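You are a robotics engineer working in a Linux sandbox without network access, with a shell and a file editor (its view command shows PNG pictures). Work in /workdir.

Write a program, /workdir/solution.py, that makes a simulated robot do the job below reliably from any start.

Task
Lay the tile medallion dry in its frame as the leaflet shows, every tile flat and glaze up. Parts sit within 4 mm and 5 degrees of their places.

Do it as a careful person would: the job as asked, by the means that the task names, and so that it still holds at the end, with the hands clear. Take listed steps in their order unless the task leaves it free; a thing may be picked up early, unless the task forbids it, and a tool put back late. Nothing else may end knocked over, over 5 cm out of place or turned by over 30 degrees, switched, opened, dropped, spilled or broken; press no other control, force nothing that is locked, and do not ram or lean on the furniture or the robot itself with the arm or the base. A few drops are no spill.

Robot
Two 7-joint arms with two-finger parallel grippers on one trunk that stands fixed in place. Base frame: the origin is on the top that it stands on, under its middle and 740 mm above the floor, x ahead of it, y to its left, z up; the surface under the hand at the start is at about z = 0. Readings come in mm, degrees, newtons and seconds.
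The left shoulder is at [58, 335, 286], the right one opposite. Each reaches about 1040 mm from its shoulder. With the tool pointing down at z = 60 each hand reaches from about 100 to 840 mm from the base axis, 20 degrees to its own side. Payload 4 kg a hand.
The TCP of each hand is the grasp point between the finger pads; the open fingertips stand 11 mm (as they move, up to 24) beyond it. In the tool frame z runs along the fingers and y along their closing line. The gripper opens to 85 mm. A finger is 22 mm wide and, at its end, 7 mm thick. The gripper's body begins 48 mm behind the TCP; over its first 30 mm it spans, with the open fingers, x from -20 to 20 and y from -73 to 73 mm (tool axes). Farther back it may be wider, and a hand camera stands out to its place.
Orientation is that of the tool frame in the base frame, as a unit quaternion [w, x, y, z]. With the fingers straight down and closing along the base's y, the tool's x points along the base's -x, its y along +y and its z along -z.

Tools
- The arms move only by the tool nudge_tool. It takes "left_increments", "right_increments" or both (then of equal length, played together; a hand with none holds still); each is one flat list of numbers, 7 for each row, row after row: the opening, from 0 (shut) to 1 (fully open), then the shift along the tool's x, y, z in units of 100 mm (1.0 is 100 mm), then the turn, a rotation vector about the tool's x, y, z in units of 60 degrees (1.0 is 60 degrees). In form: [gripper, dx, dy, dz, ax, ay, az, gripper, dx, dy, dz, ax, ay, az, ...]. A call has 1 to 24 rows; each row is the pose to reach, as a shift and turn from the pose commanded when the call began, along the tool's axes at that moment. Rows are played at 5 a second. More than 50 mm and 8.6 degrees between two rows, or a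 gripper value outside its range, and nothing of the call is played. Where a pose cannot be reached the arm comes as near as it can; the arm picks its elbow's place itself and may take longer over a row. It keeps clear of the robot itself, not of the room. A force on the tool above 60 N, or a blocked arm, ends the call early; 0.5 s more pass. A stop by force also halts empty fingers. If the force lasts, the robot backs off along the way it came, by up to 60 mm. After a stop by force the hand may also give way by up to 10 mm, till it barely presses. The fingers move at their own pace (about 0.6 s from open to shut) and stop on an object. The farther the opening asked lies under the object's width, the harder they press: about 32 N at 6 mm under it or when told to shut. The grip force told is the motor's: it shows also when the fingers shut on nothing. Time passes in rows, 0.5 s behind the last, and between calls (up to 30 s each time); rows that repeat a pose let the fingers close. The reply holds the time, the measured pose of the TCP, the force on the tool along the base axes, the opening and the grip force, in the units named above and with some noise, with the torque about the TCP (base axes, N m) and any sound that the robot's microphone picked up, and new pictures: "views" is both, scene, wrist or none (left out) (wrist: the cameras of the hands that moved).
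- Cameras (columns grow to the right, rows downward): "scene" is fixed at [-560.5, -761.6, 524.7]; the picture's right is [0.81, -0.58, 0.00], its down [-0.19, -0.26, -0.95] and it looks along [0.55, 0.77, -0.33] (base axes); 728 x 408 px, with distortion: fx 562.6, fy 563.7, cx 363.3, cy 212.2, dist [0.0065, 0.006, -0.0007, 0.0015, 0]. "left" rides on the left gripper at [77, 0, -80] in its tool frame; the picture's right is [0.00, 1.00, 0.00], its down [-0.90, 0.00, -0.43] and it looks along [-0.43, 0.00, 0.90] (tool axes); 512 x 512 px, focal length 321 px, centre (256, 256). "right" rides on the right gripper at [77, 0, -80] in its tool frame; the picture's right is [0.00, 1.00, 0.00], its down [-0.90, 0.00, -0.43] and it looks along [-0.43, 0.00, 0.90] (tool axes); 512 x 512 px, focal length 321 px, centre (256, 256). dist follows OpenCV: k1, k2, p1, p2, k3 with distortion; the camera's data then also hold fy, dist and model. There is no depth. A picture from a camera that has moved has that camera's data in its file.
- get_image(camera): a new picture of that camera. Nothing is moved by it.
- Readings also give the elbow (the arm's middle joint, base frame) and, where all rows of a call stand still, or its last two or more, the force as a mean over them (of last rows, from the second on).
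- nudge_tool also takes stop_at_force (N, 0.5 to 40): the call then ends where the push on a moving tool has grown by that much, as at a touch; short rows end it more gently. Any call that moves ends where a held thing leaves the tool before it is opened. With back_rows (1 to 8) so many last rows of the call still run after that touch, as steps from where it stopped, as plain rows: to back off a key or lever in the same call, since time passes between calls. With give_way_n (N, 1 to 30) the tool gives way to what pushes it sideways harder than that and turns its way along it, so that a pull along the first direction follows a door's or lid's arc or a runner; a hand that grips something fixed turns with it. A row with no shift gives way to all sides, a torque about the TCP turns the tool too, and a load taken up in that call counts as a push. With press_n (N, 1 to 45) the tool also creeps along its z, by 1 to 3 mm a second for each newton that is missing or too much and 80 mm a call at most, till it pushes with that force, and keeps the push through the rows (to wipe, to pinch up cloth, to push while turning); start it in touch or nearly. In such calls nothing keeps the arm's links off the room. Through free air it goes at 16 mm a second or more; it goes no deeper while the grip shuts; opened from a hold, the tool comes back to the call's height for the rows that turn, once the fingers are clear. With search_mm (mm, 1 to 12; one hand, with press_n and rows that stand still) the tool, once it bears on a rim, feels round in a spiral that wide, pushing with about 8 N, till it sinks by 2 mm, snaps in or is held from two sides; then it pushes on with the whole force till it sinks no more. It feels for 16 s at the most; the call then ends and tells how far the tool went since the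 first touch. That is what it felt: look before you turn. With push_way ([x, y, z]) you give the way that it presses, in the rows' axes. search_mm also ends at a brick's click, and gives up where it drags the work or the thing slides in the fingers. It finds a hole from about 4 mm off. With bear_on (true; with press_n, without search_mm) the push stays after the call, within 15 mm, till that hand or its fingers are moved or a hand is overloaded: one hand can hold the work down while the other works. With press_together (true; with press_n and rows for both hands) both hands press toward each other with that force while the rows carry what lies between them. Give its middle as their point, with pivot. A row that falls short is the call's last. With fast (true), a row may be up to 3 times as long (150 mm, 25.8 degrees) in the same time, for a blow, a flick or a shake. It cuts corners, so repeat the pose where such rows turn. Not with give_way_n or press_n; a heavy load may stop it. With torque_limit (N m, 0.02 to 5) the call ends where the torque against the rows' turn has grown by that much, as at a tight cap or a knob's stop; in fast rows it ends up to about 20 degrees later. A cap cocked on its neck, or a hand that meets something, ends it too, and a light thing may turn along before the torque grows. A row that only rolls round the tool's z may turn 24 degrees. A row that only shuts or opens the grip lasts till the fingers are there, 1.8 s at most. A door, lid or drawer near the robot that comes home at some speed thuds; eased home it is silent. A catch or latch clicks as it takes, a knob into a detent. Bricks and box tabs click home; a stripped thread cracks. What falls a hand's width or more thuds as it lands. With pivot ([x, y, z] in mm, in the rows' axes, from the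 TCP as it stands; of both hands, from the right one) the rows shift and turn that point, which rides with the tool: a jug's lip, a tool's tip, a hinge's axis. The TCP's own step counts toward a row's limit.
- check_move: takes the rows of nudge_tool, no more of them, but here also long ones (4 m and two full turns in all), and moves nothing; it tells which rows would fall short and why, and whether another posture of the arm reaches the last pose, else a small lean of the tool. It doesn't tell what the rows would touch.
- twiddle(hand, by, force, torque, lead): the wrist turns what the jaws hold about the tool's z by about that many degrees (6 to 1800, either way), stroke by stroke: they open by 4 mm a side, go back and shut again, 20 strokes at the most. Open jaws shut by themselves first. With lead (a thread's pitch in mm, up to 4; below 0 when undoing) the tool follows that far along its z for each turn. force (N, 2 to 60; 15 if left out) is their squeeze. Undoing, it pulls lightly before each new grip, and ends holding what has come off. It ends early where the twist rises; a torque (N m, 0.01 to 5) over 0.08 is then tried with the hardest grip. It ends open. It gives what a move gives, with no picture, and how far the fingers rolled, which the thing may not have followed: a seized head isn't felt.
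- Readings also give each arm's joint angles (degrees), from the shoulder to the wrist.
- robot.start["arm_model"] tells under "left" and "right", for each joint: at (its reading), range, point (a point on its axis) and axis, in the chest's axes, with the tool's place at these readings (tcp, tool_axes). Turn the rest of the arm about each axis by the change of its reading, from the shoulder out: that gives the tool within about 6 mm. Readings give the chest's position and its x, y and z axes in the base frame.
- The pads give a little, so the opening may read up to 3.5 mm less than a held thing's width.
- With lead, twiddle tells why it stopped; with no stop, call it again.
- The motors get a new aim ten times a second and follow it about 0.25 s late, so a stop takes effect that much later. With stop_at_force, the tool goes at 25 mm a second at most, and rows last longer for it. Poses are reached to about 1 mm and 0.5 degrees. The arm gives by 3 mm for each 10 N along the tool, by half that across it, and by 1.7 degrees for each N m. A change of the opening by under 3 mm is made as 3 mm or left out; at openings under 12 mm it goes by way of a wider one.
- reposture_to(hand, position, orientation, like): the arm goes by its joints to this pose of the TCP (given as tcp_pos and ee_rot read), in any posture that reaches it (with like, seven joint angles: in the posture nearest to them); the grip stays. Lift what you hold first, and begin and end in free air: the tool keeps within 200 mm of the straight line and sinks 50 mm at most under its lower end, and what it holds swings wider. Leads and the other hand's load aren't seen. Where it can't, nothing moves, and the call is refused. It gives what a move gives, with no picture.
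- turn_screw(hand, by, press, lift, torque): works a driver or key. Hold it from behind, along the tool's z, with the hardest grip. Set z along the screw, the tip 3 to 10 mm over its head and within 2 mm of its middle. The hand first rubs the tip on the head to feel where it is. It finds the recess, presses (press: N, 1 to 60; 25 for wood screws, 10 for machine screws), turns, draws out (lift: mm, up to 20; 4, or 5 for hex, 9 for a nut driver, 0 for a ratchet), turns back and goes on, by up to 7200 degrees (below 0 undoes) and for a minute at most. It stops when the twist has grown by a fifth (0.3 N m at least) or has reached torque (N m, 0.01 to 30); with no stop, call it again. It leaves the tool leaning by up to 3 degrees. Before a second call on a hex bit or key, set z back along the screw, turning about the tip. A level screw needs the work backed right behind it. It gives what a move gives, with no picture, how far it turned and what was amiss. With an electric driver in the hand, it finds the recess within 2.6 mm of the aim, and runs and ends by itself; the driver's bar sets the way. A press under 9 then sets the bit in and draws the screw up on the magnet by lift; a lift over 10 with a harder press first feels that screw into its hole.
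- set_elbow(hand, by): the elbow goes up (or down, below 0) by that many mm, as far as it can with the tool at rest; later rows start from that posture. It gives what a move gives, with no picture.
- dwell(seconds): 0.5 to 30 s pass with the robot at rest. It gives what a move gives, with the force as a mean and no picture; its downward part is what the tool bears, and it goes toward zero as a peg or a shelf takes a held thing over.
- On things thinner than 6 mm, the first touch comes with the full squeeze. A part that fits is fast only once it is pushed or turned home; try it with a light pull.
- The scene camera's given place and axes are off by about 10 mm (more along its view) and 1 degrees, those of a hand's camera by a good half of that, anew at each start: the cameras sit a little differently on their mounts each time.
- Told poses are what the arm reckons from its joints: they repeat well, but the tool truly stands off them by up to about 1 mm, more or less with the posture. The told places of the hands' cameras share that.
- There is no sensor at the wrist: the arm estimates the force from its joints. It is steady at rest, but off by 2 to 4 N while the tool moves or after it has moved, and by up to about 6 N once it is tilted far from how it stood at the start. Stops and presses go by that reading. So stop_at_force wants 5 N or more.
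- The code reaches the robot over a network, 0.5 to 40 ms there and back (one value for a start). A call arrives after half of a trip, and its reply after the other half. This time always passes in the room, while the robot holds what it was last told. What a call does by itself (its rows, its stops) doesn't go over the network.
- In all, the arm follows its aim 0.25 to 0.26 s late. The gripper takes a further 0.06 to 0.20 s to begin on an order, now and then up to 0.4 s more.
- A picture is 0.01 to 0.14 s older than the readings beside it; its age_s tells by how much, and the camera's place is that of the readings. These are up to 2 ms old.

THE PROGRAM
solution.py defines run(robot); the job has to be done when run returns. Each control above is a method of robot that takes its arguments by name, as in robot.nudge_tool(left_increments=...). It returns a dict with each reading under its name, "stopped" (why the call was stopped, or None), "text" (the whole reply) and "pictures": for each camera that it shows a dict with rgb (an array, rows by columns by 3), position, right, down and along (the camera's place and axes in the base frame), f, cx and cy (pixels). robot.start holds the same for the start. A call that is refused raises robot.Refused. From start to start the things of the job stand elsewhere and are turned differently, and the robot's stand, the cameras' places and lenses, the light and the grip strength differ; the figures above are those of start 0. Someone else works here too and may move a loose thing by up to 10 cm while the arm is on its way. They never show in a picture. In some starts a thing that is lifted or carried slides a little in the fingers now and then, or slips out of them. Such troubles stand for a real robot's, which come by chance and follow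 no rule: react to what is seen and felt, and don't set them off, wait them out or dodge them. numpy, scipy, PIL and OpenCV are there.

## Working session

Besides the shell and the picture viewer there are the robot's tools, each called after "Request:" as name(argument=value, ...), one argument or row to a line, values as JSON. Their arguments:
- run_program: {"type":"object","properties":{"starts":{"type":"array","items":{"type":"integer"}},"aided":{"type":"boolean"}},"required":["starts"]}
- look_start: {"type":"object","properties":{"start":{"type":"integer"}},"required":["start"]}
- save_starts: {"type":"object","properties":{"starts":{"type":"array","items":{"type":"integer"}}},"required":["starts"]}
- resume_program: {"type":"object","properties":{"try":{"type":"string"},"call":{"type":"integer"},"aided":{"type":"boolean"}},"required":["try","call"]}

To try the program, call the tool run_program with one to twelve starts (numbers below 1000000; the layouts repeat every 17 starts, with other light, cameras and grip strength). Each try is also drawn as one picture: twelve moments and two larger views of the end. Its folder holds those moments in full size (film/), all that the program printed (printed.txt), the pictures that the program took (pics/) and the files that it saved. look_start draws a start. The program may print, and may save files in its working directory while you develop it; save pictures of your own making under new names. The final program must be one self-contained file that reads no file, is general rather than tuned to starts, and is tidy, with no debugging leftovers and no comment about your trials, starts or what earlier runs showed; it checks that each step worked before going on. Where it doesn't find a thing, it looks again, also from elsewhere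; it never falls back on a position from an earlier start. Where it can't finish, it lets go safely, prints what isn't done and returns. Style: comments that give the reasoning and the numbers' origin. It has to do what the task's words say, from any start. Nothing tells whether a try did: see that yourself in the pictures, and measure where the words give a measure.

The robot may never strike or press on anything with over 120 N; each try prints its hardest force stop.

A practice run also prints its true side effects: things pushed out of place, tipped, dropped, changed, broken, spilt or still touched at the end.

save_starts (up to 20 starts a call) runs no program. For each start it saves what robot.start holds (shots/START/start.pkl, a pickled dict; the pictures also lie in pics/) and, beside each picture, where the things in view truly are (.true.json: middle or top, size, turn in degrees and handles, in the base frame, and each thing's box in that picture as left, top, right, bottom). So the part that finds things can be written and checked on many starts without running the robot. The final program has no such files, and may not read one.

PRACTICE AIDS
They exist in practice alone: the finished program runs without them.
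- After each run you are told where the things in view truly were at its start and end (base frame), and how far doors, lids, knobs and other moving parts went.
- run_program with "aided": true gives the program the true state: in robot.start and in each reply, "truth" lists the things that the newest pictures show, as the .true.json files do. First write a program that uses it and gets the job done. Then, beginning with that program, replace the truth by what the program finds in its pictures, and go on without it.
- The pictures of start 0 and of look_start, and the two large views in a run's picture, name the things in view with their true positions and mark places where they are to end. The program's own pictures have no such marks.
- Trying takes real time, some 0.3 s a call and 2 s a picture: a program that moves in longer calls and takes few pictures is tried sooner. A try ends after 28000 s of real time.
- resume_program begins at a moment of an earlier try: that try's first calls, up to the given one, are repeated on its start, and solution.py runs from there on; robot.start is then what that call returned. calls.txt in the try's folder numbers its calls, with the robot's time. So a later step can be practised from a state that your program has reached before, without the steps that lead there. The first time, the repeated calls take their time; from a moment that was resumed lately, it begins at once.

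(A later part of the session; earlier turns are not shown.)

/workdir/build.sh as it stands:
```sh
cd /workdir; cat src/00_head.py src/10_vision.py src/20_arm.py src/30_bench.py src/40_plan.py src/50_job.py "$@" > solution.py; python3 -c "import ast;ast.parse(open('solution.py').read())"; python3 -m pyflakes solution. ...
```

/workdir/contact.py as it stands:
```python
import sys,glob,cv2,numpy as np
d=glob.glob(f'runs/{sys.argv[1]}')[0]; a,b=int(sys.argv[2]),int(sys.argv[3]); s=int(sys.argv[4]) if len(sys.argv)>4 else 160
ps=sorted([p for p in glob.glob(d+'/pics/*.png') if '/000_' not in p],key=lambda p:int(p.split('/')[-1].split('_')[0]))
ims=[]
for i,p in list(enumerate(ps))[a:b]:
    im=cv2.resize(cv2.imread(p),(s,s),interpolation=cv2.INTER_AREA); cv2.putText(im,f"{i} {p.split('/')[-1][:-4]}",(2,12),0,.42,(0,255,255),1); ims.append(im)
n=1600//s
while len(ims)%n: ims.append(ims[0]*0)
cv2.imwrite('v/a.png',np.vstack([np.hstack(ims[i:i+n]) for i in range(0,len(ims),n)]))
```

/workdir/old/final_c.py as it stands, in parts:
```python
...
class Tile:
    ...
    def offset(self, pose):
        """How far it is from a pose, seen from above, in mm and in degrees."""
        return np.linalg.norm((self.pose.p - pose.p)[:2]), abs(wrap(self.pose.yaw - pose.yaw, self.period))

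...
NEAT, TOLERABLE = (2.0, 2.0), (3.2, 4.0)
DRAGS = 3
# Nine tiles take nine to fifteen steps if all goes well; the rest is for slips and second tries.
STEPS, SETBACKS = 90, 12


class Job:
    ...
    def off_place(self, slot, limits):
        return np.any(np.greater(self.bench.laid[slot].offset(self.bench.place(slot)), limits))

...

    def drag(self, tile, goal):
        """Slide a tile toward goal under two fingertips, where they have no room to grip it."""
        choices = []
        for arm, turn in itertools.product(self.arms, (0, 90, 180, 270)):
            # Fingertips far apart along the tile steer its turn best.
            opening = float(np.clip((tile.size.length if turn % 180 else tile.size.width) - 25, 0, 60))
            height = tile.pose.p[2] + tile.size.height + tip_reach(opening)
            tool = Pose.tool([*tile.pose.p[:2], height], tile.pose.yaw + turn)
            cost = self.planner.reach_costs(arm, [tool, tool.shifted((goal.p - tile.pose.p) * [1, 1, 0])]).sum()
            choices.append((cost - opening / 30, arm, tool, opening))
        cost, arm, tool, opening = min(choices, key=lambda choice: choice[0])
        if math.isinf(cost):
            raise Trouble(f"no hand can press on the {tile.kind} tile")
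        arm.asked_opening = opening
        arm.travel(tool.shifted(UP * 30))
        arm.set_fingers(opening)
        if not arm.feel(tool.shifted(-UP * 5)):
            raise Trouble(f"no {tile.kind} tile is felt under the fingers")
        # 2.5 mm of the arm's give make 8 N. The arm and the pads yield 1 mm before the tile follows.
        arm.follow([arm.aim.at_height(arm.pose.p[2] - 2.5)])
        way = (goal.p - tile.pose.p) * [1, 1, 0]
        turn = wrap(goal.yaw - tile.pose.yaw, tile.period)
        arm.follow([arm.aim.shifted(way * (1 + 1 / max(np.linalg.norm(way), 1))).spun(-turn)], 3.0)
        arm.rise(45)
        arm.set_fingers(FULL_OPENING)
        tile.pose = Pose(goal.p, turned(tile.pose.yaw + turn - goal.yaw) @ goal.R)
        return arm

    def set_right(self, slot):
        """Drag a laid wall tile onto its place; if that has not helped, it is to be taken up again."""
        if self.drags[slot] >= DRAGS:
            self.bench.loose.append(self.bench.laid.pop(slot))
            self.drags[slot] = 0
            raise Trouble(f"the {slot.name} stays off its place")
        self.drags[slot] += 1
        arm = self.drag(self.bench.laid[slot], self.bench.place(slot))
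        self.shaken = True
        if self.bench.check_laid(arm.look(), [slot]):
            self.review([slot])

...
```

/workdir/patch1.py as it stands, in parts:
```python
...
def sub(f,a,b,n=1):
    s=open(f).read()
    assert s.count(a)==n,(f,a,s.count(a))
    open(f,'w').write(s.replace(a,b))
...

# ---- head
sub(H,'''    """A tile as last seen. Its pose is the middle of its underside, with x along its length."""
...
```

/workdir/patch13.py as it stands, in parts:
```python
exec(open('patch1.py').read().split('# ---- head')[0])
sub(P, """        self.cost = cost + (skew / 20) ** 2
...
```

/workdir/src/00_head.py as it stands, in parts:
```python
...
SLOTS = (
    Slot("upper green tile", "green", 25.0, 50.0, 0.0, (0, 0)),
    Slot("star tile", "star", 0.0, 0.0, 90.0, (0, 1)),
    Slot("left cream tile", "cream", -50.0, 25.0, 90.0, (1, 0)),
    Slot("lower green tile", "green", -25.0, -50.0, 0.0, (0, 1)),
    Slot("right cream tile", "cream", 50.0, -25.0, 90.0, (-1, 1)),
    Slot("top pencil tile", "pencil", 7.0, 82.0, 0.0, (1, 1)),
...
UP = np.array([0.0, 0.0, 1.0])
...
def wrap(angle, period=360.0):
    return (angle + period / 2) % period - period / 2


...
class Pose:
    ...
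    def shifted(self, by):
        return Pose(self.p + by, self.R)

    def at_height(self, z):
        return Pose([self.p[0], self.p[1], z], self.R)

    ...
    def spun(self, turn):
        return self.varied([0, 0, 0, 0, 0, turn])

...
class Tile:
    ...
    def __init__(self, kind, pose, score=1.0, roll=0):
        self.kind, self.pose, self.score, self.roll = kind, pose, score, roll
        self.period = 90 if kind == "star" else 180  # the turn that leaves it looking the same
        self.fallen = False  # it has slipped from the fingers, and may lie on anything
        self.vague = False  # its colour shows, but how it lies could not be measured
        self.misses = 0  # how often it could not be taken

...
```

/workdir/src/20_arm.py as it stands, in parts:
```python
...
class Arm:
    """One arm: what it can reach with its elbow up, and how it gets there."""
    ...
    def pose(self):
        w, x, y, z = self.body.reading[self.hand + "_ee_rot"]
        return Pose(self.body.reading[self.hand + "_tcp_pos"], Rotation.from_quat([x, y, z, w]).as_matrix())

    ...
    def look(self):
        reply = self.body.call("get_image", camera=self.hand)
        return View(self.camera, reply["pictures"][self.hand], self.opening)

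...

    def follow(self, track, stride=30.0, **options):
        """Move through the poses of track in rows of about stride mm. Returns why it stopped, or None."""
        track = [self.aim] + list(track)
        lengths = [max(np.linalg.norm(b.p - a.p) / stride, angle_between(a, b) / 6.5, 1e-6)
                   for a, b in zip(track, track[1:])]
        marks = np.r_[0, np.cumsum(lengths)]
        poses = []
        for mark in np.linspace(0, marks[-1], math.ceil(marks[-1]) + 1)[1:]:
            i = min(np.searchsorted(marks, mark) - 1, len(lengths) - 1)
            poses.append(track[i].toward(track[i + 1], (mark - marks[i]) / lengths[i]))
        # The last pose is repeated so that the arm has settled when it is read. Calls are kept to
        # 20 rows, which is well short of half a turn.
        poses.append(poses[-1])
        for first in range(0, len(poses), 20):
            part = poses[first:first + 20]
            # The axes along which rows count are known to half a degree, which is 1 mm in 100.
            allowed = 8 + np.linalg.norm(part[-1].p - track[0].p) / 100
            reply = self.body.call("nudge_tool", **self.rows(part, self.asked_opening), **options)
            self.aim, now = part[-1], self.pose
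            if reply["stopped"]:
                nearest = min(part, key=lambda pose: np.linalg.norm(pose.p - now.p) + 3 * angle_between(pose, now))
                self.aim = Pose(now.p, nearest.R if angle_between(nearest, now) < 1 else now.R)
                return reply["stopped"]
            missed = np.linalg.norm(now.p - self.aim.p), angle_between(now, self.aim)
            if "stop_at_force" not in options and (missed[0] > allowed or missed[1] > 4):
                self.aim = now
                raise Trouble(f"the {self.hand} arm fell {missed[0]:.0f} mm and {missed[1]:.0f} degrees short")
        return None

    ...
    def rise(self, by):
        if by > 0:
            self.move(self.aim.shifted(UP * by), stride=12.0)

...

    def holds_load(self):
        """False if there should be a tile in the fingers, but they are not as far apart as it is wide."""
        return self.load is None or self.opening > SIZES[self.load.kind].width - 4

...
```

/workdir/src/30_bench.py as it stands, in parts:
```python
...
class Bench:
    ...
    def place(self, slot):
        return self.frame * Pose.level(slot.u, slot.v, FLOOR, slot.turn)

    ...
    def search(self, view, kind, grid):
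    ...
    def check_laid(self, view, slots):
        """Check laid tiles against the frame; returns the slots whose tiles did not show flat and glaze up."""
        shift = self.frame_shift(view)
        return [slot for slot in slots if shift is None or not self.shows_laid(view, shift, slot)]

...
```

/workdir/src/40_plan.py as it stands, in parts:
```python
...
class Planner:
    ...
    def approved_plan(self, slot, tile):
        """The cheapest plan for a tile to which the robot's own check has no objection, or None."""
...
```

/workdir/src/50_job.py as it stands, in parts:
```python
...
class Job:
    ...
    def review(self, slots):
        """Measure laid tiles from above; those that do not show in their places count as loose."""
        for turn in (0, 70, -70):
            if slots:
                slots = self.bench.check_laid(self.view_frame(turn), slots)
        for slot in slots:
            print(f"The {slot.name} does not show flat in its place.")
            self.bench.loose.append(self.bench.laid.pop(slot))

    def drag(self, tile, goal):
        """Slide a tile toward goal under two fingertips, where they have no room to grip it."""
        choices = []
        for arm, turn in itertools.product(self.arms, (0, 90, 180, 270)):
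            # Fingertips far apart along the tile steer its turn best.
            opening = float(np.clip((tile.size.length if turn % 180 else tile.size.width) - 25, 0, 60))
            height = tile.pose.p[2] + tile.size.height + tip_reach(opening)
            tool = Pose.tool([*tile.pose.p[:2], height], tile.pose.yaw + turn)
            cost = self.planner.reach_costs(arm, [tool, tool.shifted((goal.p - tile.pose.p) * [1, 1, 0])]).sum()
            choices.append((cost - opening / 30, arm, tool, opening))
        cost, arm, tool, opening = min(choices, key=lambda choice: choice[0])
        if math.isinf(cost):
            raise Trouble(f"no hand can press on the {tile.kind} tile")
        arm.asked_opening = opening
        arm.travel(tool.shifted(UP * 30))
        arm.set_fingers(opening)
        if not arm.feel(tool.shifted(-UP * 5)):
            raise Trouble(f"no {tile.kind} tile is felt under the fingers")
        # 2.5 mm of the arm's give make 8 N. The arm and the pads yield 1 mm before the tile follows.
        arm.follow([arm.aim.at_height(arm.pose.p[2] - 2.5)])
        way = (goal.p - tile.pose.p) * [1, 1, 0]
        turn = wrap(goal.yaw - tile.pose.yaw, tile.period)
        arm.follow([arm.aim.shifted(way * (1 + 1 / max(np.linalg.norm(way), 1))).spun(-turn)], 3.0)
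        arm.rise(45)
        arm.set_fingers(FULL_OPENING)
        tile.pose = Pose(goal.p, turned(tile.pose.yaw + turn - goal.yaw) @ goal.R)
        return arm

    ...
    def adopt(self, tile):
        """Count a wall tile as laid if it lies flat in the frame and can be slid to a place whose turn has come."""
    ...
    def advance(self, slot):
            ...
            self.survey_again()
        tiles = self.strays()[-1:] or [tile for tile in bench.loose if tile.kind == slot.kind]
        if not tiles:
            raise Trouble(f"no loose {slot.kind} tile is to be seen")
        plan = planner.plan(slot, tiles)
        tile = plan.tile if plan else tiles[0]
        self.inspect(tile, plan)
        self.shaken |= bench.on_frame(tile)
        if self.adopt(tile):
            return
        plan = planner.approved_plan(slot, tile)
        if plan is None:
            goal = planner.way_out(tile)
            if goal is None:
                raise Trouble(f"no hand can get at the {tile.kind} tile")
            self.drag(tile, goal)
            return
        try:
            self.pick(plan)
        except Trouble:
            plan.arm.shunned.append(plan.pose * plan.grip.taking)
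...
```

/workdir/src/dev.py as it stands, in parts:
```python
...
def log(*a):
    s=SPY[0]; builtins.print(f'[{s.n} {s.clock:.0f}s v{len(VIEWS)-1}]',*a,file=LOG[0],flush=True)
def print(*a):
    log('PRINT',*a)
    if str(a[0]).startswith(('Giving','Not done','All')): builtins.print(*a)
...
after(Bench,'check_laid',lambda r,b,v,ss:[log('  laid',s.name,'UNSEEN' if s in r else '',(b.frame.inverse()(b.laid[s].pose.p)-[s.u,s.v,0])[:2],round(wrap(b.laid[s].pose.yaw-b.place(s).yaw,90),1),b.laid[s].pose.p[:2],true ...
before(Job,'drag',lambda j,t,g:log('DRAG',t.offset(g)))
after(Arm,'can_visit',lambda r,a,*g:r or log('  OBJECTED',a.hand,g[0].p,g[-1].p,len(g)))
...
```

Request:
resume_program(
  try="029_start70009",
  call=112,
  aided=true,
)

```text
start 70009: the program ran to its end; ended at 234 s after 52 calls; force stops 0; side effects: none; picture: runs/030_start70009/film.png
truly, at the start (base frame, mm): blue star tile middle [499.0, -84.0, 5.0], turned -6.0 degrees; green wall tile middle [229.0, 606.0, 5.0], turned 120.0 degrees; brown pencil tile middle [249.0, 412.0, 10.0], turned 93.0 degrees; cream wall tile middle [152.0, -19.0, 5.0], turned 179.0 degrees; brown pencil tile middle [381.0, 519.0, 10.0], turned 76.0 degrees; green wall tile middle [340.0, -121.0, 5.0], turned -33.0 degrees; brown pencil tile middle [152.0, -125.0, 10.0], turned -164.0 degrees; cream wall tile middle [154.0, 406.0, 5.0], turned 10.0 degrees; brown pencil tile middle [315.0, -286.0, 10.0], turned 14.0 degrees; leaflet middle [596.0, 258.0, 133.0], turned -95.0 degrees
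truly, at the end (base frame, mm): blue star tile middle [499.0, -84.0, 5.0], turned -6.0 degrees; green wall tile middle [229.0, 606.0, 5.0], turned 120.0 degrees; brown pencil tile middle [249.0, 412.0, 10.0], turned 93.0 degrees; cream wall tile middle [152.0, -19.0, 5.0], turned 179.0 degrees; brown pencil tile middle [381.0, 519.0, 10.0], turned 76.0 degrees; green wall tile middle [369.0, 137.0, 17.0], turned 84.0 degrees; brown pencil tile middle [152.0, -125.0, 10.0], turned -164.0 degrees; cream wall tile middle [154.0, 406.0, 5.0], turned 10.0 degrees; brown pencil tile middle [315.0, -286.0, 10.0], turned 14.0 degrees; leaflet middle [596.0, 258.0, 133.0], turned -95.0 degrees
[361.5, 125.5, 70.5] 60.5
[362. 125.  84.]
aim 2.5 touch z 40.9 f [-1.4, 0.3, 5.4] [-1.0, 2.4, 3.7] tool moved [-0.8 -8.4 -0.1] tile moved [ 0. -3.  0.] None
aim 2.5 touch z 40.9 f [-1.3, -0.5, 5.2] [-1.2, -3.3, 4.6] tool moved [ 1.5  8.8 -0.2] tile moved [1. 7. 0.] None
aim 5 touch z 40.9 f [-1.6, -2.1, 12.0] [0.1, 3.6, 7.9] tool moved [ 0.1 -7.3  0.3] tile moved [ 0. -6.  0.] None
aim 5 touch z 41.0 f [-2.8, -1.4, 10.1] [0.4, -0.8, 9.4] tool moved [ 1.8 10.1 -0.1] tile moved [2. 7. 0.] None
press 6 touch z 40.9 f [-1.0, 0.4, 6.0] [-0.7, 4.6, 4.7] tool moved [-0.3 -7.4 -0.3] tile moved [ 0. -6.  0.] None
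press 6 touch z 40.8 f [-1.2, 0.4, 5.7] [-0.7, -3.1, 5.3] tool moved [1.9 9.  0. ] tile moved [1. 8. 0.] None
press 12 touch z 40.9 f [-1.9, -0.7, 11.9] [-1.0, 2.3, 8.2] tool moved [ 0.7 -7.4 -0.2] tile moved [ 0. -7.  0.] None
press 12 touch z 40.9 f [-2.4, -1.3, 11.5] [-0.8, -1.8, 12.5] tool moved [ 1.9 11.1  0.6] tile moved [ 1. 10.  0.] None
press 20 touch z 41.0 f [-1.3, -1.3, 19.2] [-0.7, 7.0, 18.6] tool moved [-0.4 -4.4 -0.6] tile moved [ 0. -6.  0.] None
press 20 touch z 40.9 f [-4.7, -3.9, 20.9] [-0.8, -5.6, 20.8] tool moved [ 2.9  9.  -0.2] tile moved [2. 8. 0.] None
```

```bash
cd /workdir && cat > patch14.py <<'EOF'
exec(open('patch1.py').read().split('# ---- head')[0])
sub(A, '''    def holds_load(self):
''', '''    def rub(self, way, turn):
        """From a touch, press down and move on by a level way and a turn, taking along what is touched."""
        end = self.pose.shifted(way).spun(-turn)
        # 6 mm of the arm's give make 10 to 20 N; under 5 N the fingertips would slide on a glaze.
        self.follow([self.aim.at_height(self.pose.p[2] - 6)], give=6.0)
        # Loaded so, the hand stays up to 3 mm behind its aim: ask again for what is missing.
        for _ in range(3):
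            missing, twist = (end.p - self.pose.p) * [1, 1, 0], wrap(end.yaw - self.pose.yaw)
            if np.linalg.norm(missing) < 0.5 and abs(twist) < 0.5:
                break
            self.follow([self.aim.shifted(missing).spun(-twist)], 3.0, give=9.0)
        # The aim comes back over the hand as it lifts, or the hand would spring on and take the thing along.
        self.follow([self.pose.shifted(UP * 3)])

    def holds_load(self):
''')
sub(A, '''    def follow(self, track, stride=30.0, **options):
        """Move through the poses of track in rows of about stride mm. Returns why it stopped, or None."""
''', '''    def follow(self, track, stride=30.0, give=0.0, **options):
        """Move through the poses of track in rows of about stride mm. Returns why it stopped, or None.

        give is how far the hand may be held off its aim by what it presses on.
        """
''')
sub(A, "allowed = 8 + np.linalg.norm", "allowed = 8 + give + np.linalg.norm")
sub(J, '''        # 2.5 mm of the arm's give make 8 N. The arm and the pads yield 1 mm before the tile follows.
        arm.follow([arm.aim.at_height(arm.pose.p[2] - 2.5)])
        way = (goal.p - tile.pose.p) * [1, 1, 0]
        turn = wrap(goal.yaw - tile.pose.yaw, tile.period)
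        arm.follow([arm.aim.shifted(way * (1 + 1 / max(np.linalg.norm(way), 1))).spun(-turn)], 3.0)
        arm.rise(45)
''', '''        turn = wrap(goal.yaw - tile.pose.yaw, tile.period)
        arm.rub((goal.p - tile.pose.p) * [1, 1, 0], turn)
        arm.rise(42)
''')
sub(J, '''            self.bench.loose.append(self.bench.laid.pop(slot))
            self.drags[slot] = 0
''', '''            self.bench.laid[slot].stuck = True
            self.bench.loose.append(self.bench.laid.pop(slot))
            self.drags[slot] = 0
''')
sub(J, '''        if self.adopt(tile):
            return
        plan = planner.approved_plan(slot, tile)
        if plan is None:
            goal''', '''        if not tile.stuck and self.adopt(tile):
            return
        plan = planner.approved_plan(slot, tile)
        if plan is None:
            if self.adopt(tile):
                return
            goal''')
sub(H, '''        self.misses = 0''', '''        self.stuck = False  # it could not be dragged onto its place
        self.misses = 0''')
EOF
python3 patch14.py
cat > src/push.py <<'EOF'


# ----- practice only: drag each wall tile off its place once it is laid, to exercise setting right
import random
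RNG=random.Random(5)
_carry=Job.carry_in
def carry_in(self,plan,slot):
    _carry(self,plan,slot)
    if slot.kind!='pencil' and slot in self.bench.laid:
        RNG.seed(int(abs(self.arms[0].camera.error[0])*1e4)+SLOTS.index(slot))
        t=self.bench.laid[slot]
        away={'upper green tile':(RNG.choice((-1,1)),RNG.choice((-1,1))),'star tile':(RNG.choice((-1,1)),-1),'left cream tile':(-1,RNG.choice((-1,1))),'lower green tile':(RNG.choice((-1,1)),-1),'right cream tile':(1,-1)}[slot.name]
        d=np.array([away[0]*RNG.uniform(4,9),away[1]*RNG.uniform(4,9),0])
        goal=self.bench.place(slot).shifted(self.bench.frame.R@d).spun(RNG.uniform(-5,5))
        log('PUSH to',d[:2],round(wrap(goal.yaw-self.bench.place(slot).yaw),1))
        arm=self.drag(t,goal); self.shaken=True
        if self.bench.check_laid(arm.look(),[slot]): self.review([slot])
Job.carry_in=carry_in
_rub=Arm.rub
def rub(self,way,turn):
    p=self.pose; _rub(self,way,turn); log('  rub',way,round(turn,1),'->',self.pose.p-p.p,round(wrap(self.pose.yaw-p.yaw),1))
Arm.rub=rub
EOF
sh build.sh src/dev.py src/push.py
```

```text
2243 solution.py
```

Request:
run_program(
  starts=[70009,70018,70008,70020],
  aided=true,
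)

```text
start 70009: the program ran to its end; ended at 826 s after 626 calls; force stops 0; side effects: none; picture: runs/031_start70009/film.png
truly, at the start (base frame, mm): blue star tile middle [499.0, -84.0, 5.0], turned -6.0 degrees; green wall tile middle [229.0, 606.0, 5.0], turned 120.0 degrees; brown pencil tile middle [249.0, 412.0, 10.0], turned 93.0 degrees; cream wall tile middle [152.0, -19.0, 5.0], turned 179.0 degrees; brown pencil tile middle [381.0, 519.0, 10.0], turned 76.0 degrees; green wall tile middle [340.0, -121.0, 5.0], turned -33.0 degrees; brown pencil tile middle [152.0, -125.0, 10.0], turned -164.0 degrees; cream wall tile middle [154.0, 406.0, 5.0], turned 10.0 degrees; brown pencil tile middle [315.0, -286.0, 10.0], turned 14.0 degrees; leaflet middle [596.0, 258.0, 133.0], turned -95.0 degrees
truly, at the end (base frame, mm): blue star tile middle [310.0, 161.0, 17.0], turned 0.0 degrees; green wall tile middle [260.0, 185.0, 17.0], turned -90.0 degrees; brown pencil tile middle [318.0, 242.0, 22.0], turned 0.0 degrees; cream wall tile middle [335.0, 210.0, 17.0], turned 180.0 degrees; brown pencil tile middle [302.0, 78.0, 22.0], turned 0.0 degrees; green wall tile middle [359.0, 135.0, 17.0], turned -90.0 degrees; brown pencil tile middle [391.0, 153.0, 22.0], turned -90.0 degrees; cream wall tile middle [285.0, 111.0, 17.0], turned 180.0 degrees; brown pencil tile middle [229.0, 168.0, 22.0], turned 90.0 degrees
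All nine tiles lie in their places.

start 70018: the program ran to its end; ended at 1028 s after 798 calls; force stops 0; side effects: none; picture: runs/031_start70018/film.png
truly, at the start (base frame, mm): blue star tile middle [399.0, -14.0, 5.0], turned -96.0 degrees; green wall tile middle [790.0, 258.0, 5.0], turned 95.0 degrees; brown pencil tile middle [533.0, -80.0, 10.0], turned -33.0 degrees; cream wall tile middle [366.0, 210.0, 5.0], turned 134.0 degrees; brown pencil tile middle [779.0, 34.0, 10.0], turned 35.0 degrees; green wall tile middle [173.0, 286.0, 5.0], turned 60.0 degrees; brown pencil tile middle [293.0, 50.0, 10.0], turned -48.0 degrees; cream wall tile middle [942.0, 188.0, 5.0], turned -141.0 degrees; brown pencil tile middle [164.0, 52.0, 10.0], turned -67.0 degrees; leaflet middle [594.0, -250.0, 133.0], turned -178.0 degrees
truly, at the end (base frame, mm): blue star tile middle [560.0, 89.0, 17.0], turned -180.0 degrees; green wall tile middle [585.0, 139.0, 17.0], turned 180.0 degrees; brown pencil tile middle [552.0, 7.0, 22.0], turned 0.0 degrees; cream wall tile middle [610.0, 65.0, 17.0], turned 90.0 degrees; brown pencil tile middle [477.0, 97.0, 22.0], turned 90.0 degrees; green wall tile middle [535.0, 40.0, 17.0], turned 0.0 degrees; brown pencil tile middle [642.0, 82.0, 22.0], turned -90.0 degrees; cream wall tile middle [510.0, 115.0, 17.0], turned -90.0 degrees; brown pencil tile middle [568.0, 172.0, 22.0], turned 0.0 degrees
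All nine tiles lie in their places.

start 70008: the program ran to its end; ended at 696 s after 543 calls; force stops 0; side effects: none; picture: runs/031_start70008/film.png
truly, at the start (base frame, mm): blue star tile middle [306.0, -1.0, 5.0], turned 78.0 degrees; green wall tile middle [206.0, 387.0, 5.0], turned 135.0 degrees; brown pencil tile middle [449.0, 457.0, 10.0], turned -172.0 degrees; cream wall tile middle [474.0, 123.0, 5.0], turned 107.0 degrees; brown pencil tile middle [197.0, 587.0, 10.0], turned -109.0 degrees; green wall tile middle [114.0, -104.0, 5.0], turned -148.0 degrees; brown pencil tile middle [451.0, -184.0, 10.0], turned 2.0 degrees; cream wall tile middle [455.0, 356.0, 5.0], turned 44.0 degrees; brown pencil tile middle [350.0, -274.0, 10.0], turned 135.0 degrees; leaflet middle [629.0, 210.0, 133.0], turned -91.0 degrees
truly, at the end (base frame, mm): blue star tile middle [311.0, 160.0, 17.0], turned 0.0 degrees; green wall tile middle [261.0, 184.0, 17.0], turned 90.0 degrees; brown pencil tile middle [317.0, 241.0, 22.0], turned -180.0 degrees; cream wall tile middle [284.0, 110.0, 17.0], turned 0.0 degrees; brown pencil tile middle [304.0, 78.0, 22.0], turned 180.0 degrees; green wall tile middle [360.0, 135.0, 17.0], turned -90.0 degrees; brown pencil tile middle [392.0, 152.0, 22.0], turned 91.0 degrees; cream wall tile middle [335.0, 209.0, 17.0], turned 0.0 degrees; brown pencil tile middle [228.0, 167.0, 22.0], turned -90.0 degrees
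All nine tiles lie in their places.

start 70020: the program ran to its end; ended at 807 s after 614 calls; force stops 0; side effects: none; picture: runs/031_start70020/film.png
truly, at the start (base frame, mm): blue star tile middle [369.0, -26.0, 5.0], turned -176.0 degrees; green wall tile middle [145.0, 418.0, 5.0], turned -2.0 degrees; brown pencil tile middle [309.0, 488.0, 10.0], turned 155.0 degrees; cream wall tile middle [99.0, 168.0, 5.0], turned 40.0 degrees; brown pencil tile middle [470.0, 585.0, 10.0], turned 6.0 degrees; green wall tile middle [301.0, 61.0, 5.0], turned -165.0 degrees; brown pencil tile middle [207.0, -260.0, 10.0], turned 154.0 degrees; cream wall tile middle [190.0, 590.0, 5.0], turned 11.0 degrees; brown pencil tile middle [175.0, -70.0, 10.0], turned -135.0 degrees; leaflet middle [603.0, 294.0, 133.0], turned -83.0 degrees
truly, at the end (base frame, mm): blue star tile middle [311.0, 261.0, 17.0], turned 180.0 degrees; green wall tile middle [260.0, 285.0, 17.0], turned -90.0 degrees; brown pencil tile middle [303.0, 178.0, 22.0], turned -180.0 degrees; cream wall tile middle [335.0, 310.0, 17.0], turned 0.0 degrees; brown pencil tile middle [392.0, 252.0, 22.0], turned 90.0 degrees; green wall tile middle [360.0, 236.0, 17.0], turned -90.0 degrees; brown pencil tile middle [228.0, 268.0, 22.0], turned -90.0 degrees; cream wall tile middle [285.0, 211.0, 17.0], turned 0.0 degrees; brown pencil tile middle [318.0, 343.0, 22.0], turned 0.0 degrees
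All nine tiles lie in their places.
```

```bash
cd /workdir && python3 - <<'EOF'
import glob,re
for f in sorted(glob.glob('runs/031*/out.txt')):
    print(f)
    L=open(f).read().split('\n'); s=''
    for i,l in enumerate(L):
        if 'PRINT' in l: s+='\n   '+l[:140]
        if 'PUSH' in l: s+='\n PUSH '+l.split('to')[1]
        if 'DRAG' in l:
            nxt=[x for x in L[i+1:i+9] if 'laid' in x or 'find' in x or 'pick' in x]
            m=nxt and re.search(r'laid (.*?) tile\s+(\w*\s*\[.*?\] \S+)',nxt[0])
            s+=' -> '+(m.group(1)[:7]+re.sub(r'\s+',' ',m.group(2)) if m else '?')
    print(s)
EOF
```

```text
runs/031_start70008/out.txt

 PUSH  [5.9 4. ] -3.4 -> upper g[3.4 3.3] -1.0 -> upper g[ 2.4 -0.5] -0.5 -> upper g[ 1.6 -0. ] -0.4
 PUSH  [-5.8 -4.1] -1.3 -> star[-6.2 -5.1] -0.9 -> star[-1.3 -1.2] -0.7
 PUSH  [-5.5  7. ] -1.5 -> left cr[-5.9 5.9] -1.3 -> left cr[0.7 0.4] -0.9
 PUSH  [ 7.8 -7.3] 4.7 -> lower g[ 3.7 -4.4] 0.7 -> lower g[0.7 2. ] 0.5
 PUSH  [ 8.8 -7.9] -4.3 -> right c[ 9.4 -3.9] -2.5 -> right c[-0.6 -1.2] -1.1
   [543 696s v96] PRINT All nine tiles lie in their places.
runs/031_start70009/out.txt

 PUSH  [4.4 8.1] -2.0 -> upper g[ 6.4 10. ] -1.6 -> upper g[-0.6 -1.7] -0.8
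 PUSH  [-4.9 -7.7] 2.8 -> star[ -3. -10.8] 2.4 -> star[1.7 1.9] 0.9 -> upper g[ 0.1 -0.6] 0.2
 PUSH  [-6.8  7.7] 0.5 -> left cr[-5.3 8.4] -0.0 -> left cr[0.2 0.8] 0.2
 PUSH  [ 6.1 -5.3] 2.6 -> lower gUNSEEN [ 6.1 -5.3] 2.6
   [318 420s v61] PRINT The lower green tile does not show flat in its place. -> lower g[-0.9 0.4] -0.0
 PUSH  [ 6.4 -7.2] 4.6 -> right c[ 7.1 -4.5] 1.0 -> star[-1.2 -0.3] 0.7 -> right c[-2.2 -1.2] 0.6 -> star[-1. -0.3] 0.3
   [558 735s v98] PRINT The bottom pencil tile stands 5 mm high; trying again.
   [626 826s v108] PRINT All nine tiles lie in their places.
runs/031_start70018/out.txt

 PUSH  [ 7.2 -8.8] -4.6 -> upper g[ 3.3 -8.1] -2.5 -> upper g[ 2. -0.6] -1.5 -> upper gUNSEEN [0. 0.] -0.0
   [172 249s v35] PRINT The upper green tile does not show flat in its place. -> upper gUNSEEN [ 5.4 -0.4] -1.3
   [181 262s v37] PRINT Setback: no green tile is felt under the fingers.
   [192 275s v40] PRINT The upper green tile does not show flat in its place.
   [204 284s v44] PRINT Setback: the upper green tile stays off its place.
 PUSH  [ 7.2 -8.8] -4.6 -> upper g[ 5.1 -8.1] -1.9 -> upper gUNSEEN [0. 0.] -0.0 -> upper g[ 3.8 -0.1] -0.5 -> upper g[-0.2 0.2] -0.2
 PUSH  [ 6.5 -5. ] 1.7 -> star[ 7.5 -5.5] 0.3 -> star[-0.3 -0.4] 0.1
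 PUSH  [-8.1  7.2] 1.1 -> left cr[-8.7 6.5] 0.6 -> left cr[0.9 0. ] 0.8
 PUSH  [-6.1 -8.8] 1.5 -> lower g[-4.6 -9.2] 0.3 -> lower g[0. 2.3] 0.3 -> star[-0.2 -0.5] -0.0 -> left cr[-0.8 0.3] -0.3 -> star[-0.2 0.3] 0.3
   [554 715s v99] PRINT Setback: the cream tile has slipped out.
 PUSH  [ 8.  -7.6] -2.7 -> right cUNSEEN [ 8. -7.6] -2.7
   [608 781s v109] PRINT The right cream tile does not show flat in its place.
   [629 803s v113] PRINT Setback: the left arm was stopped (stopped in row 3 (left hand): the held thing left the tool; the commanded pose is n
   [798 1028s v139] PRINT All nine tiles lie in their places.
runs/031_start70020/out.txt

 PUSH  [5.1 7.3] -2.7 -> upper g[6. 6.4] -1.1 -> upper g[-0. 0.7] -0.6
 PUSH  [ 4.6 -4.4] -4.2 -> star[ 4.7 -6. ] -1.2 -> star[0.1 0.8] -0.5
 PUSH  [-7.  -5.4] -1.2 -> left cr[-6.4 -5.9] -1.4 -> left cr[ 1.4 -0.1] -0.7
 PUSH  [ 6.6 -5.3] 2.7 -> lower g[ 4.8 -4.4] 1.1 -> lower g[-1.9 -0. ] 0.9
 PUSH  [ 8.5 -8.7] 0.7 -> right cUNSEEN [ 8.5 -8.7] 0.7 -> right c[ 3.4 -3.2] -0.3 -> right c[ 1.2 -2.5] -0.1 -> right c[-0.3 -0.5] -0.4
   [614 807s v104] PRINT All nine tiles lie in their places.
```

```bash
cd /workdir && grep -n -A62 "PUSH" runs/031_start70018/out.txt | head -84 | cut -c1-210; python3 contact.py 031_start70018 28 52 200
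```

```text
46:[122 173s v27] PUSH to [ 7.2 -8.8] -4.6
47-[122 173s v27] DRAG (np.float64(11.904170428329834), 4.629916186386538)
48-[130 191s v27]   feel True left [ 0.4 -0.4  5.4] tip 22.3 load None
49-[135 199s v27]    stopped: stopped in row 2 (left hand): the held thing left the tool; the commanded pose is now the measured one
50-[135 199s v27]   rub [-7.4  9.3 -0. ] -4.6 -> [-6.9  9.9  2.7] -4.9
51-[138 202s v28]   shift [-0.2 -0.   0.1 -0.   0.  -0. ]
52-[138 202s v28]   laid upper green tile  [ 3.3 -8.1] -2.5 [531.3  47.9] TRUE [532.0, 48.0, 17.0] y-2.0 t0 z[12.0, 22.0]
53-[141 206s v29]   shift [-0.3  0.1  0.1 -0.  -0.  -0. ]
54-[141 206s v29]   laid upper green tile  [ 3.5 -8. ] -2.4 [531.1  47.8] TRUE [532.0, 48.0, 17.0] y-2.0 t0 z[12.0, 22.0]
55-[141 206s v29] DRAG (np.float64(8.729355499723312), 2.4353636730127164)
56-[144 213s v29]   feel True left [-0.4 -0.4  5.2] tip 22.1 load None
57-[147 217s v29]   rub [ 3.5 -8.  -0. ] 2.4 -> [ 3.2 -8.   3.6] 2.1
58-[150 220s v30]   shift [-0.1  0.2  0.1  0.   0.   0. ]
59-[150 220s v30]   laid upper green tile  [ 2.  -0.6] -1.5 [532.6  40.5] TRUE [533.0, 40.0, 17.0] y-1.0 t0 z[12.0, 22.0]
60-[153 223s v31]   shift [-0.4 -0.2  0.  -0.  -0.  -0. ]
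61-[153 223s v31]   laid upper green tile  [ 2.2 -0.4] -1.4 [532.4  40.2] TRUE [533.0, 40.0, 17.0] y-1.0 t0 z[12.0, 22.0]
62-[153 223s v31] DRAG (np.float64(2.2472081912301896), 1.4406491489694986)
63-[156 230s v31]   feel True left [0.3 0.3 5.3] tip 22.3 load None
64-[159 234s v31]    stopped: stopped in row 1 (left hand): the held thing left the tool; the commanded pose is now the measured one
65-[159 234s v31]   rub [ 2.2 -0.4 -0. ] 1.4 -> [ 1.5 -0.8 -0.1] 1.5
66-[162 237s v32]   shift [-0.3  0.2  0.   0.1  0.   0. ]
67-[162 237s v32]   laid upper green tile UNSEEN [0. 0.] -0.0 [534.6  39.9] TRUE [530.0, 40.0, 17.0] y-1.0 t0 z[12.0, 22.0]
68-[165 240s v33]   shift [-0.5 -0.  -0.1 -0.  -0.   0. ]
69-[165 240s v33]   laid upper green tile UNSEEN [0. 0.] -0.0 [534.6  39.9] TRUE [530.0, 40.0, 17.0] y-1.0 t0 z[12.0, 22.0]
70-[168 243s v34]   shift [-0.6 -0.4 -0.  -0.  -0.   0. ]
71-[168 243s v34]   laid upper green tile UNSEEN [0. 0.] -0.0 [534.6  39.9] TRUE [530.0, 40.0, 17.0] y-1.0 t0 z[12.0, 22.0]
72-[172 249s v35]   shift [-0.2  0.  -0.1 -0.  -0.  -0. ]
73-[172 249s v35]   laid upper green tile UNSEEN [0. 0.] -0.0 [534.6  39.9] TRUE [530.0, 40.0, 17.0] y-1.0 t0 z[12.0, 22.0]
74-[172 249s v35] PRINT The upper green tile does not show flat in its place.
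75-[172 249s v35] ===== upper green tile
76-[175 253s v36]   find True   [529.9  40.4  12.   -1.4   0.   -0. ] TRUE [530.0, 40.0, 17.0] y-1.0 t0 z[12.0, 22.0]
77-[175 253s v36]   ADOPT
78-[178 255s v37]   shift [-0.5 -0.3 -0.  -0.  -0.   0. ]
79-[178 255s v37]   laid upper green tile  [ 5.4 -0.4] -1.3 [529.3  40.2] TRUE [530.0, 40.0, 17.0] y-1.0 t0 z[12.0, 22.0]
80-[178 255s v37] DRAG (np.float64(5.390751403717938), 1.337872940183729)
81-[181 262s v37]   feel False left [0.  0.6 0.2] tip 17.1 load None
82-[181 262s v37] PRINT Setback: no green tile is felt under the fingers.
83-[185 266s v38]   shift [-0.5 -0.1 -0.  -0.  -0.   0. ]
84-[185 266s v38]   laid upper green tile UNSEEN [ 5.4 -0.4] -1.3 [529.3  40.2] TRUE [554.0, 104.0, 17.0] y4.0 t0 z[12.0, 22.0]
85-[188 269s v39]   shift [-0.3 -0.4  0.  -0.  -0.   0. ]
86-[188 269s v39]   laid upper green tile UNSEEN [ 5.4 -0.4] -1.3 [529.3  40.2] TRUE [554.0, 104.0, 17.0] y4.0 t0 z[12.0, 22.0]
87-[192 275s v40]   shift [-0.2  0.  -0.  -0.  -0.  -0. ]
88-[192 275s v40]   laid upper green tile UNSEEN [ 5.4 -0.4] -1.3 [529.3  40.2] TRUE [554.0, 104.0, 17.0] y4.0 t0 z[12.0, 22.0]
89-[192 275s v40] PRINT The upper green tile does not show flat in its place.
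90-[192 275s v40] ===== upper green tile
91-[195 279s v41]   find True   [554.  104.4  11.9   4.4  -0.   -0. ] TRUE [554.0, 104.0, 17.0] y4.0 t0 z[12.0, 22.0]
92-[198 281s v42]   find True   [554.2 104.5  12.    4.3   0.    0. ] TRUE [554.0, 104.0, 17.0] y4.0 t0 z[12.0, 22.0]
93-[201 282s v43]   find True   [554.3 104.3  12.    4.3  -0.    0. ] TRUE [554.0, 104.0, 17.0] y4.0 t0 z[12.0, 22.0]
94-[201 282s v43]   ADOPT
95-[204 284s v44]   shift [-0.4  0.   0.1  0.  -0.  -0. ]
96-[204 284s v44]   laid upper green tile  [-19.  -64.4] 4.2 [553.6 104.3] TRUE [554.0, 104.0, 17.0] y4.0 t0 z[12.0, 22.0]
97-[204 284s v44] PRINT Setback: the upper green tile stays off its place.
98-[204 284s v44] ===== upper green tile
99-[207 286s v45]   find True   [554.4 104.7  11.9   4.3  -0.    0. ] TRUE [554.0, 104.0, 17.0] y4.0 t0 z[12.0, 22.0]
100-[208 286s v45] pick left cost 0.3 [ 554.4  104.7   11.9 -175.7    0.    -0. ] grip 0.0 [0. 0.] final TRUE [554.0, 104.0, 17.0] y4.0 t0 z[12.0, 22.0]
101-[216 295s v46]   feel True left [-0.4 -0.8  3.5] tip 12.2 load None
102-[221 300s v47]   load 48.8 [-0.2  0.4 -5.3  0.   0.1  0. ] at [ 555.2  105.2   39.2 -175.8    0.2    0.1] TRUE [555.0, 105.0, 44.0] y4.0 t0 z[39.0, 49.0]
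103-[224 302s v48]   load 48.8 [-0.2  0.5 -5.4  0.1  0.   0. ] at [ 534.6   40.7   39.4 -179.9    0.2    0. ] TRUE [534.0, 41.0, 44.0] y0.0 t0 z[39.0, 49.0]
104-[224 302s v48]   shift [-0.2  0.  -0.1 -0.1  0.  -0. ]
105-[226 304s v49]   load 48.8 [-0.1  0.5 -5.5  0.1  0.  -0. ] at [ 535.    40.8   23.2 -179.8    0.1    0. ] TRUE [535.0, 41.0, 28.0] y0.0 t0 z[23.0, 34.0]
106-[226 304s v49]   shift [-0.2  0.1 -0.1 -0.2  0.  -0. ]
107-[229 307s v49]   feel True left [ 0.1 -0.3  2.5] tip 17.3 load 11.9
108-[233 312s v50]   shift [-0.4 -0.1 -0.1 -0.1  0.  -0. ]
--
110:[233 312s v50] PUSH to [ 7.2 -8.8] -4.6
111-[233 312s v50] DRAG (np.float64(10.800187436247631), 4.209505116065742)
112-[236 319s v50]   feel True left [-0.4  0.5  5.5] tip 22.4 load None
113-[238 322s v50]    stopped: stopped in row 5 (left hand): the held thing left the tool; the commanded pose is now the measured one
114-[240 324s v50]   rub [-6.8  8.4 -0. ] -4.2 -> [-7.6  8.6  0.8] -3.9
115-[244 329s v51]   shift [-0.  -0.1  0.1  0.   0.  -0. ]
116-[244 329s v51]   laid upper green tile  [ 5.1 -8.1] -1.9 [529.5  48. ] TRUE [530.0, 48.0, 17.0] y-2.0 t0 z[12.0, 22.0]
117-[247 332s v52]   shift [-0.6 -0.2  0.   0.  -0.  -0. ]
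118-[247 332s v52]   laid upper green tile  [ 5.4 -8. ] -1.8 [529.3  47.9] TRUE [530.0, 48.0, 17.0] y-2.0 t0 z[12.0, 22.0]
119-[247 332s v52] DRAG (np.float64(9.65497336953983), 1.821271588040645)
120-[250 339s v52]   feel True left [ 0.4 -0.3  5.1] tip 22.2 load None
121-[255 345s v52]    stopped: stopped in row 2 (left hand): the held thing left the tool; the commanded pose is now the measured one
122-[255 345s v52]   rub [ 5.4 -8.  -0. ] 1.8 -> [ 6.  -8.8  3.9] 1.8
123-[258 348s v53]   shift [-0.2 -0.1  0.1  0.   0.   0. ]
124-[258 348s v53]   laid upper green tile UNSEEN [0. 0.] -0.0 [534.6  39.9] TRUE [530.0, 40.0, 17.0] y-1.0 t0 z[12.0, 22.0]
125-[261 351s v54]   shift [-0.3 -0.2  0.  -0.  -0.   0. ]
126-[261 351s v54]   laid upper green tile  [ 4.9 -0.7] -0.8 [529.7  40.5] TRUE [530.0, 40.0, 17.0] y-1.0 t0 z[12.0, 22.0]
127-[264 352s v55]   shift [-0.3 -0.1  0.1 -0.  -0.   0. ]
128-[264 352s v55]   laid upper green tile  [ 4.9 -0.7] -0.7 [529.7  40.5] TRUE [530.0, 40.0, 17.0] y-1.0 t0 z[12.0, 22.0]
129-[264 352s v55] DRAG (np.float64(4.9940133682257555), 0.7462871841863716)
```

View /workdir/v/a.png

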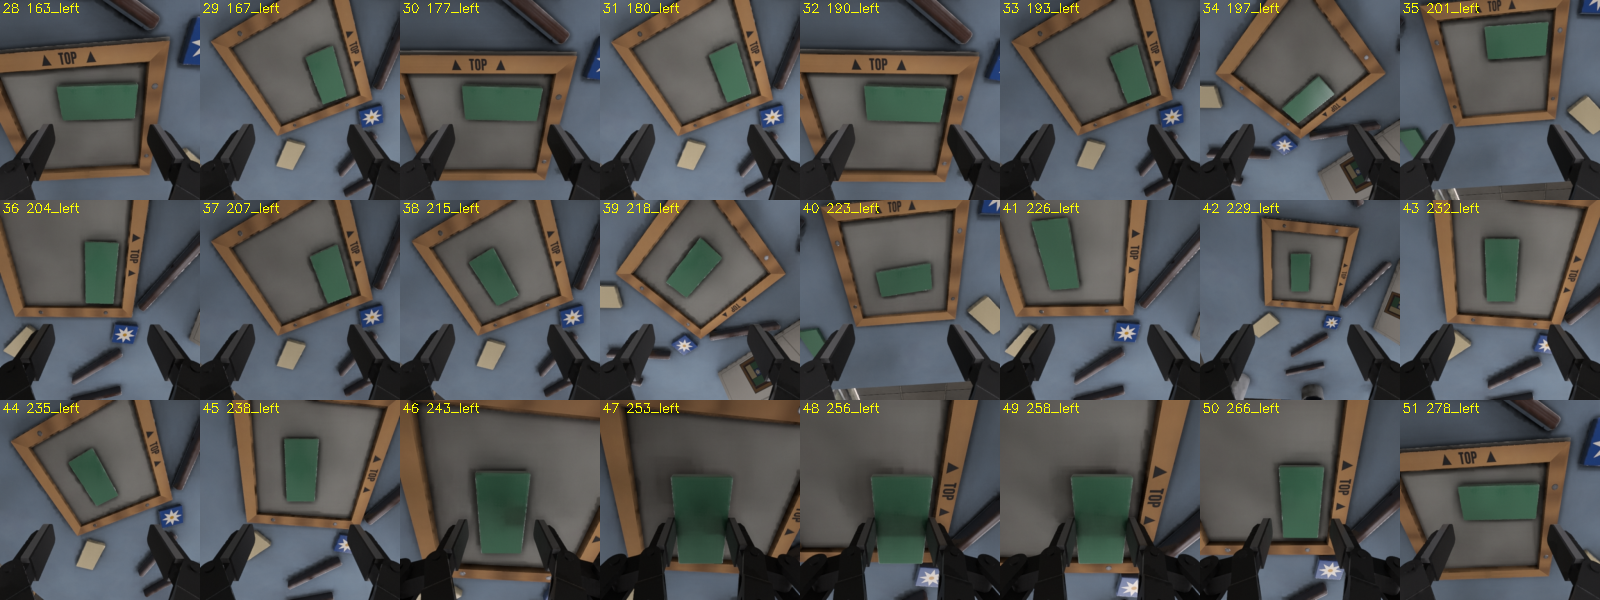

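```bash
cd /workdir && cp old/src_final_c_pre/20_arm.py src/20_arm.py && cat > patch15.py <<'EOF'
exec(open('patch1.py').read().split('# ---- head')[0])
sub(J, '''        turn = wrap(goal.yaw - tile.pose.yaw, tile.period)
        arm.rub((goal.p - tile.pose.p) * [1, 1, 0], turn)
        arm.rise(42)
''', '''        arm.follow([arm.aim.at_height(arm.pose.p[2] - press)])
        way = (goal.p - tile.pose.p) * [1, 1, 0]
        turn = wrap(goal.yaw - tile.pose.yaw, tile.period)
        # The arm and the pads yield 1 mm before the tile follows.
        arm.follow([arm.aim.shifted(way * (1 + 1 / max(np.linalg.norm(way), 1))).spun(-turn)], 3.0)
        arm.rise(45)
''')
sub(J, '''    def drag(self, tile, goal):
        """Slide a tile toward goal under two fingertips, where they have no room to grip it."""
''', '''    def drag(self, tile, goal, press=LIGHT_PRESS):
        """Slide a tile toward goal under two fingertips, where they have no room to grip it."""
''')
sub(J, '''DRAGS = 3
''', '''DRAGS = 3
# How far the arm is made to give in dragging a tile, at 2 to 3 N for each mm. A light press is the
# more exact, as a firm one bends the fingers aside; but under it their tips may slide on the glaze.
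LIGHT_PRESS, FIRM_PRESS = 2.5, 4.5
''')
sub(J, '''        self.drags[slot] += 1
        arm = self.drag(self.bench.laid[slot], self.bench.place(slot))
''', '''        press = FIRM_PRESS if self.drags[slot] and self.off_place(slot, TOLERABLE) else LIGHT_PRESS
        self.drags[slot] += 1
        arm = self.drag(self.bench.laid[slot], self.bench.place(slot), press)
''')
EOF
python3 patch15.py && python3 - <<'EOF'
s=open('/workdir/src/push.py').read().split('_rub=')[0].replace('arm=self.drag(t,goal)','arm=self.drag(t,goal,4.5)')
open('/workdir/src/push.py','w').write(s)
s=open('/workdir/src/dev.py').read().replace("lambda j,t,g:log('DRAG',t.offset(g))","lambda j,t,g,p=2.5:log('DRAG',t.offset(g),p)")
open('/workdir/src/dev.py','w').write(s)
EOF
sh build.sh && diff old/final_c.py solution.py; sh build.sh src/dev.py src/push.py
```

```text
2132 solution.py
208a209
>         self.stuck = False  # it could not be dragged onto its place
1550a1552,1554
> # How far the arm is made to give in dragging a tile, at 2 to 3 N for each mm. A light press is the
> # more exact, as a firm one bends the fingers aside; but under it their tips may slide on the glaze.
> LIGHT_PRESS, FIRM_PRESS = 2.5, 4.5
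1967c1971
<     def drag(self, tile, goal):
---
>     def drag(self, tile, goal, press=LIGHT_PRESS):
1985,1986c1989
<         # 2.5 mm of the arm's give make 8 N. The arm and the pads yield 1 mm before the tile follows.
<         arm.follow([arm.aim.at_height(arm.pose.p[2] - 2.5)])
---
>         arm.follow([arm.aim.at_height(arm.pose.p[2] - press)])
1988a1992
>         # The arm and the pads yield 1 mm before the tile follows.
1997a2002
>             self.bench.laid[slot].stuck = True
2000a2006
>         press = FIRM_PRESS if self.drags[slot] and self.off_place(slot, TOLERABLE) else LIGHT_PRESS
2002c2008
<         arm = self.drag(self.bench.laid[slot], self.bench.place(slot))
---
>         arm = self.drag(self.bench.laid[slot], self.bench.place(slot), press)
2037c2043
<         if self.adopt(tile):
---
>         if not tile.stuck and self.adopt(tile):
2040a2047,2048
>             if self.adopt(tile):
>                 return
2229 solution.py
```

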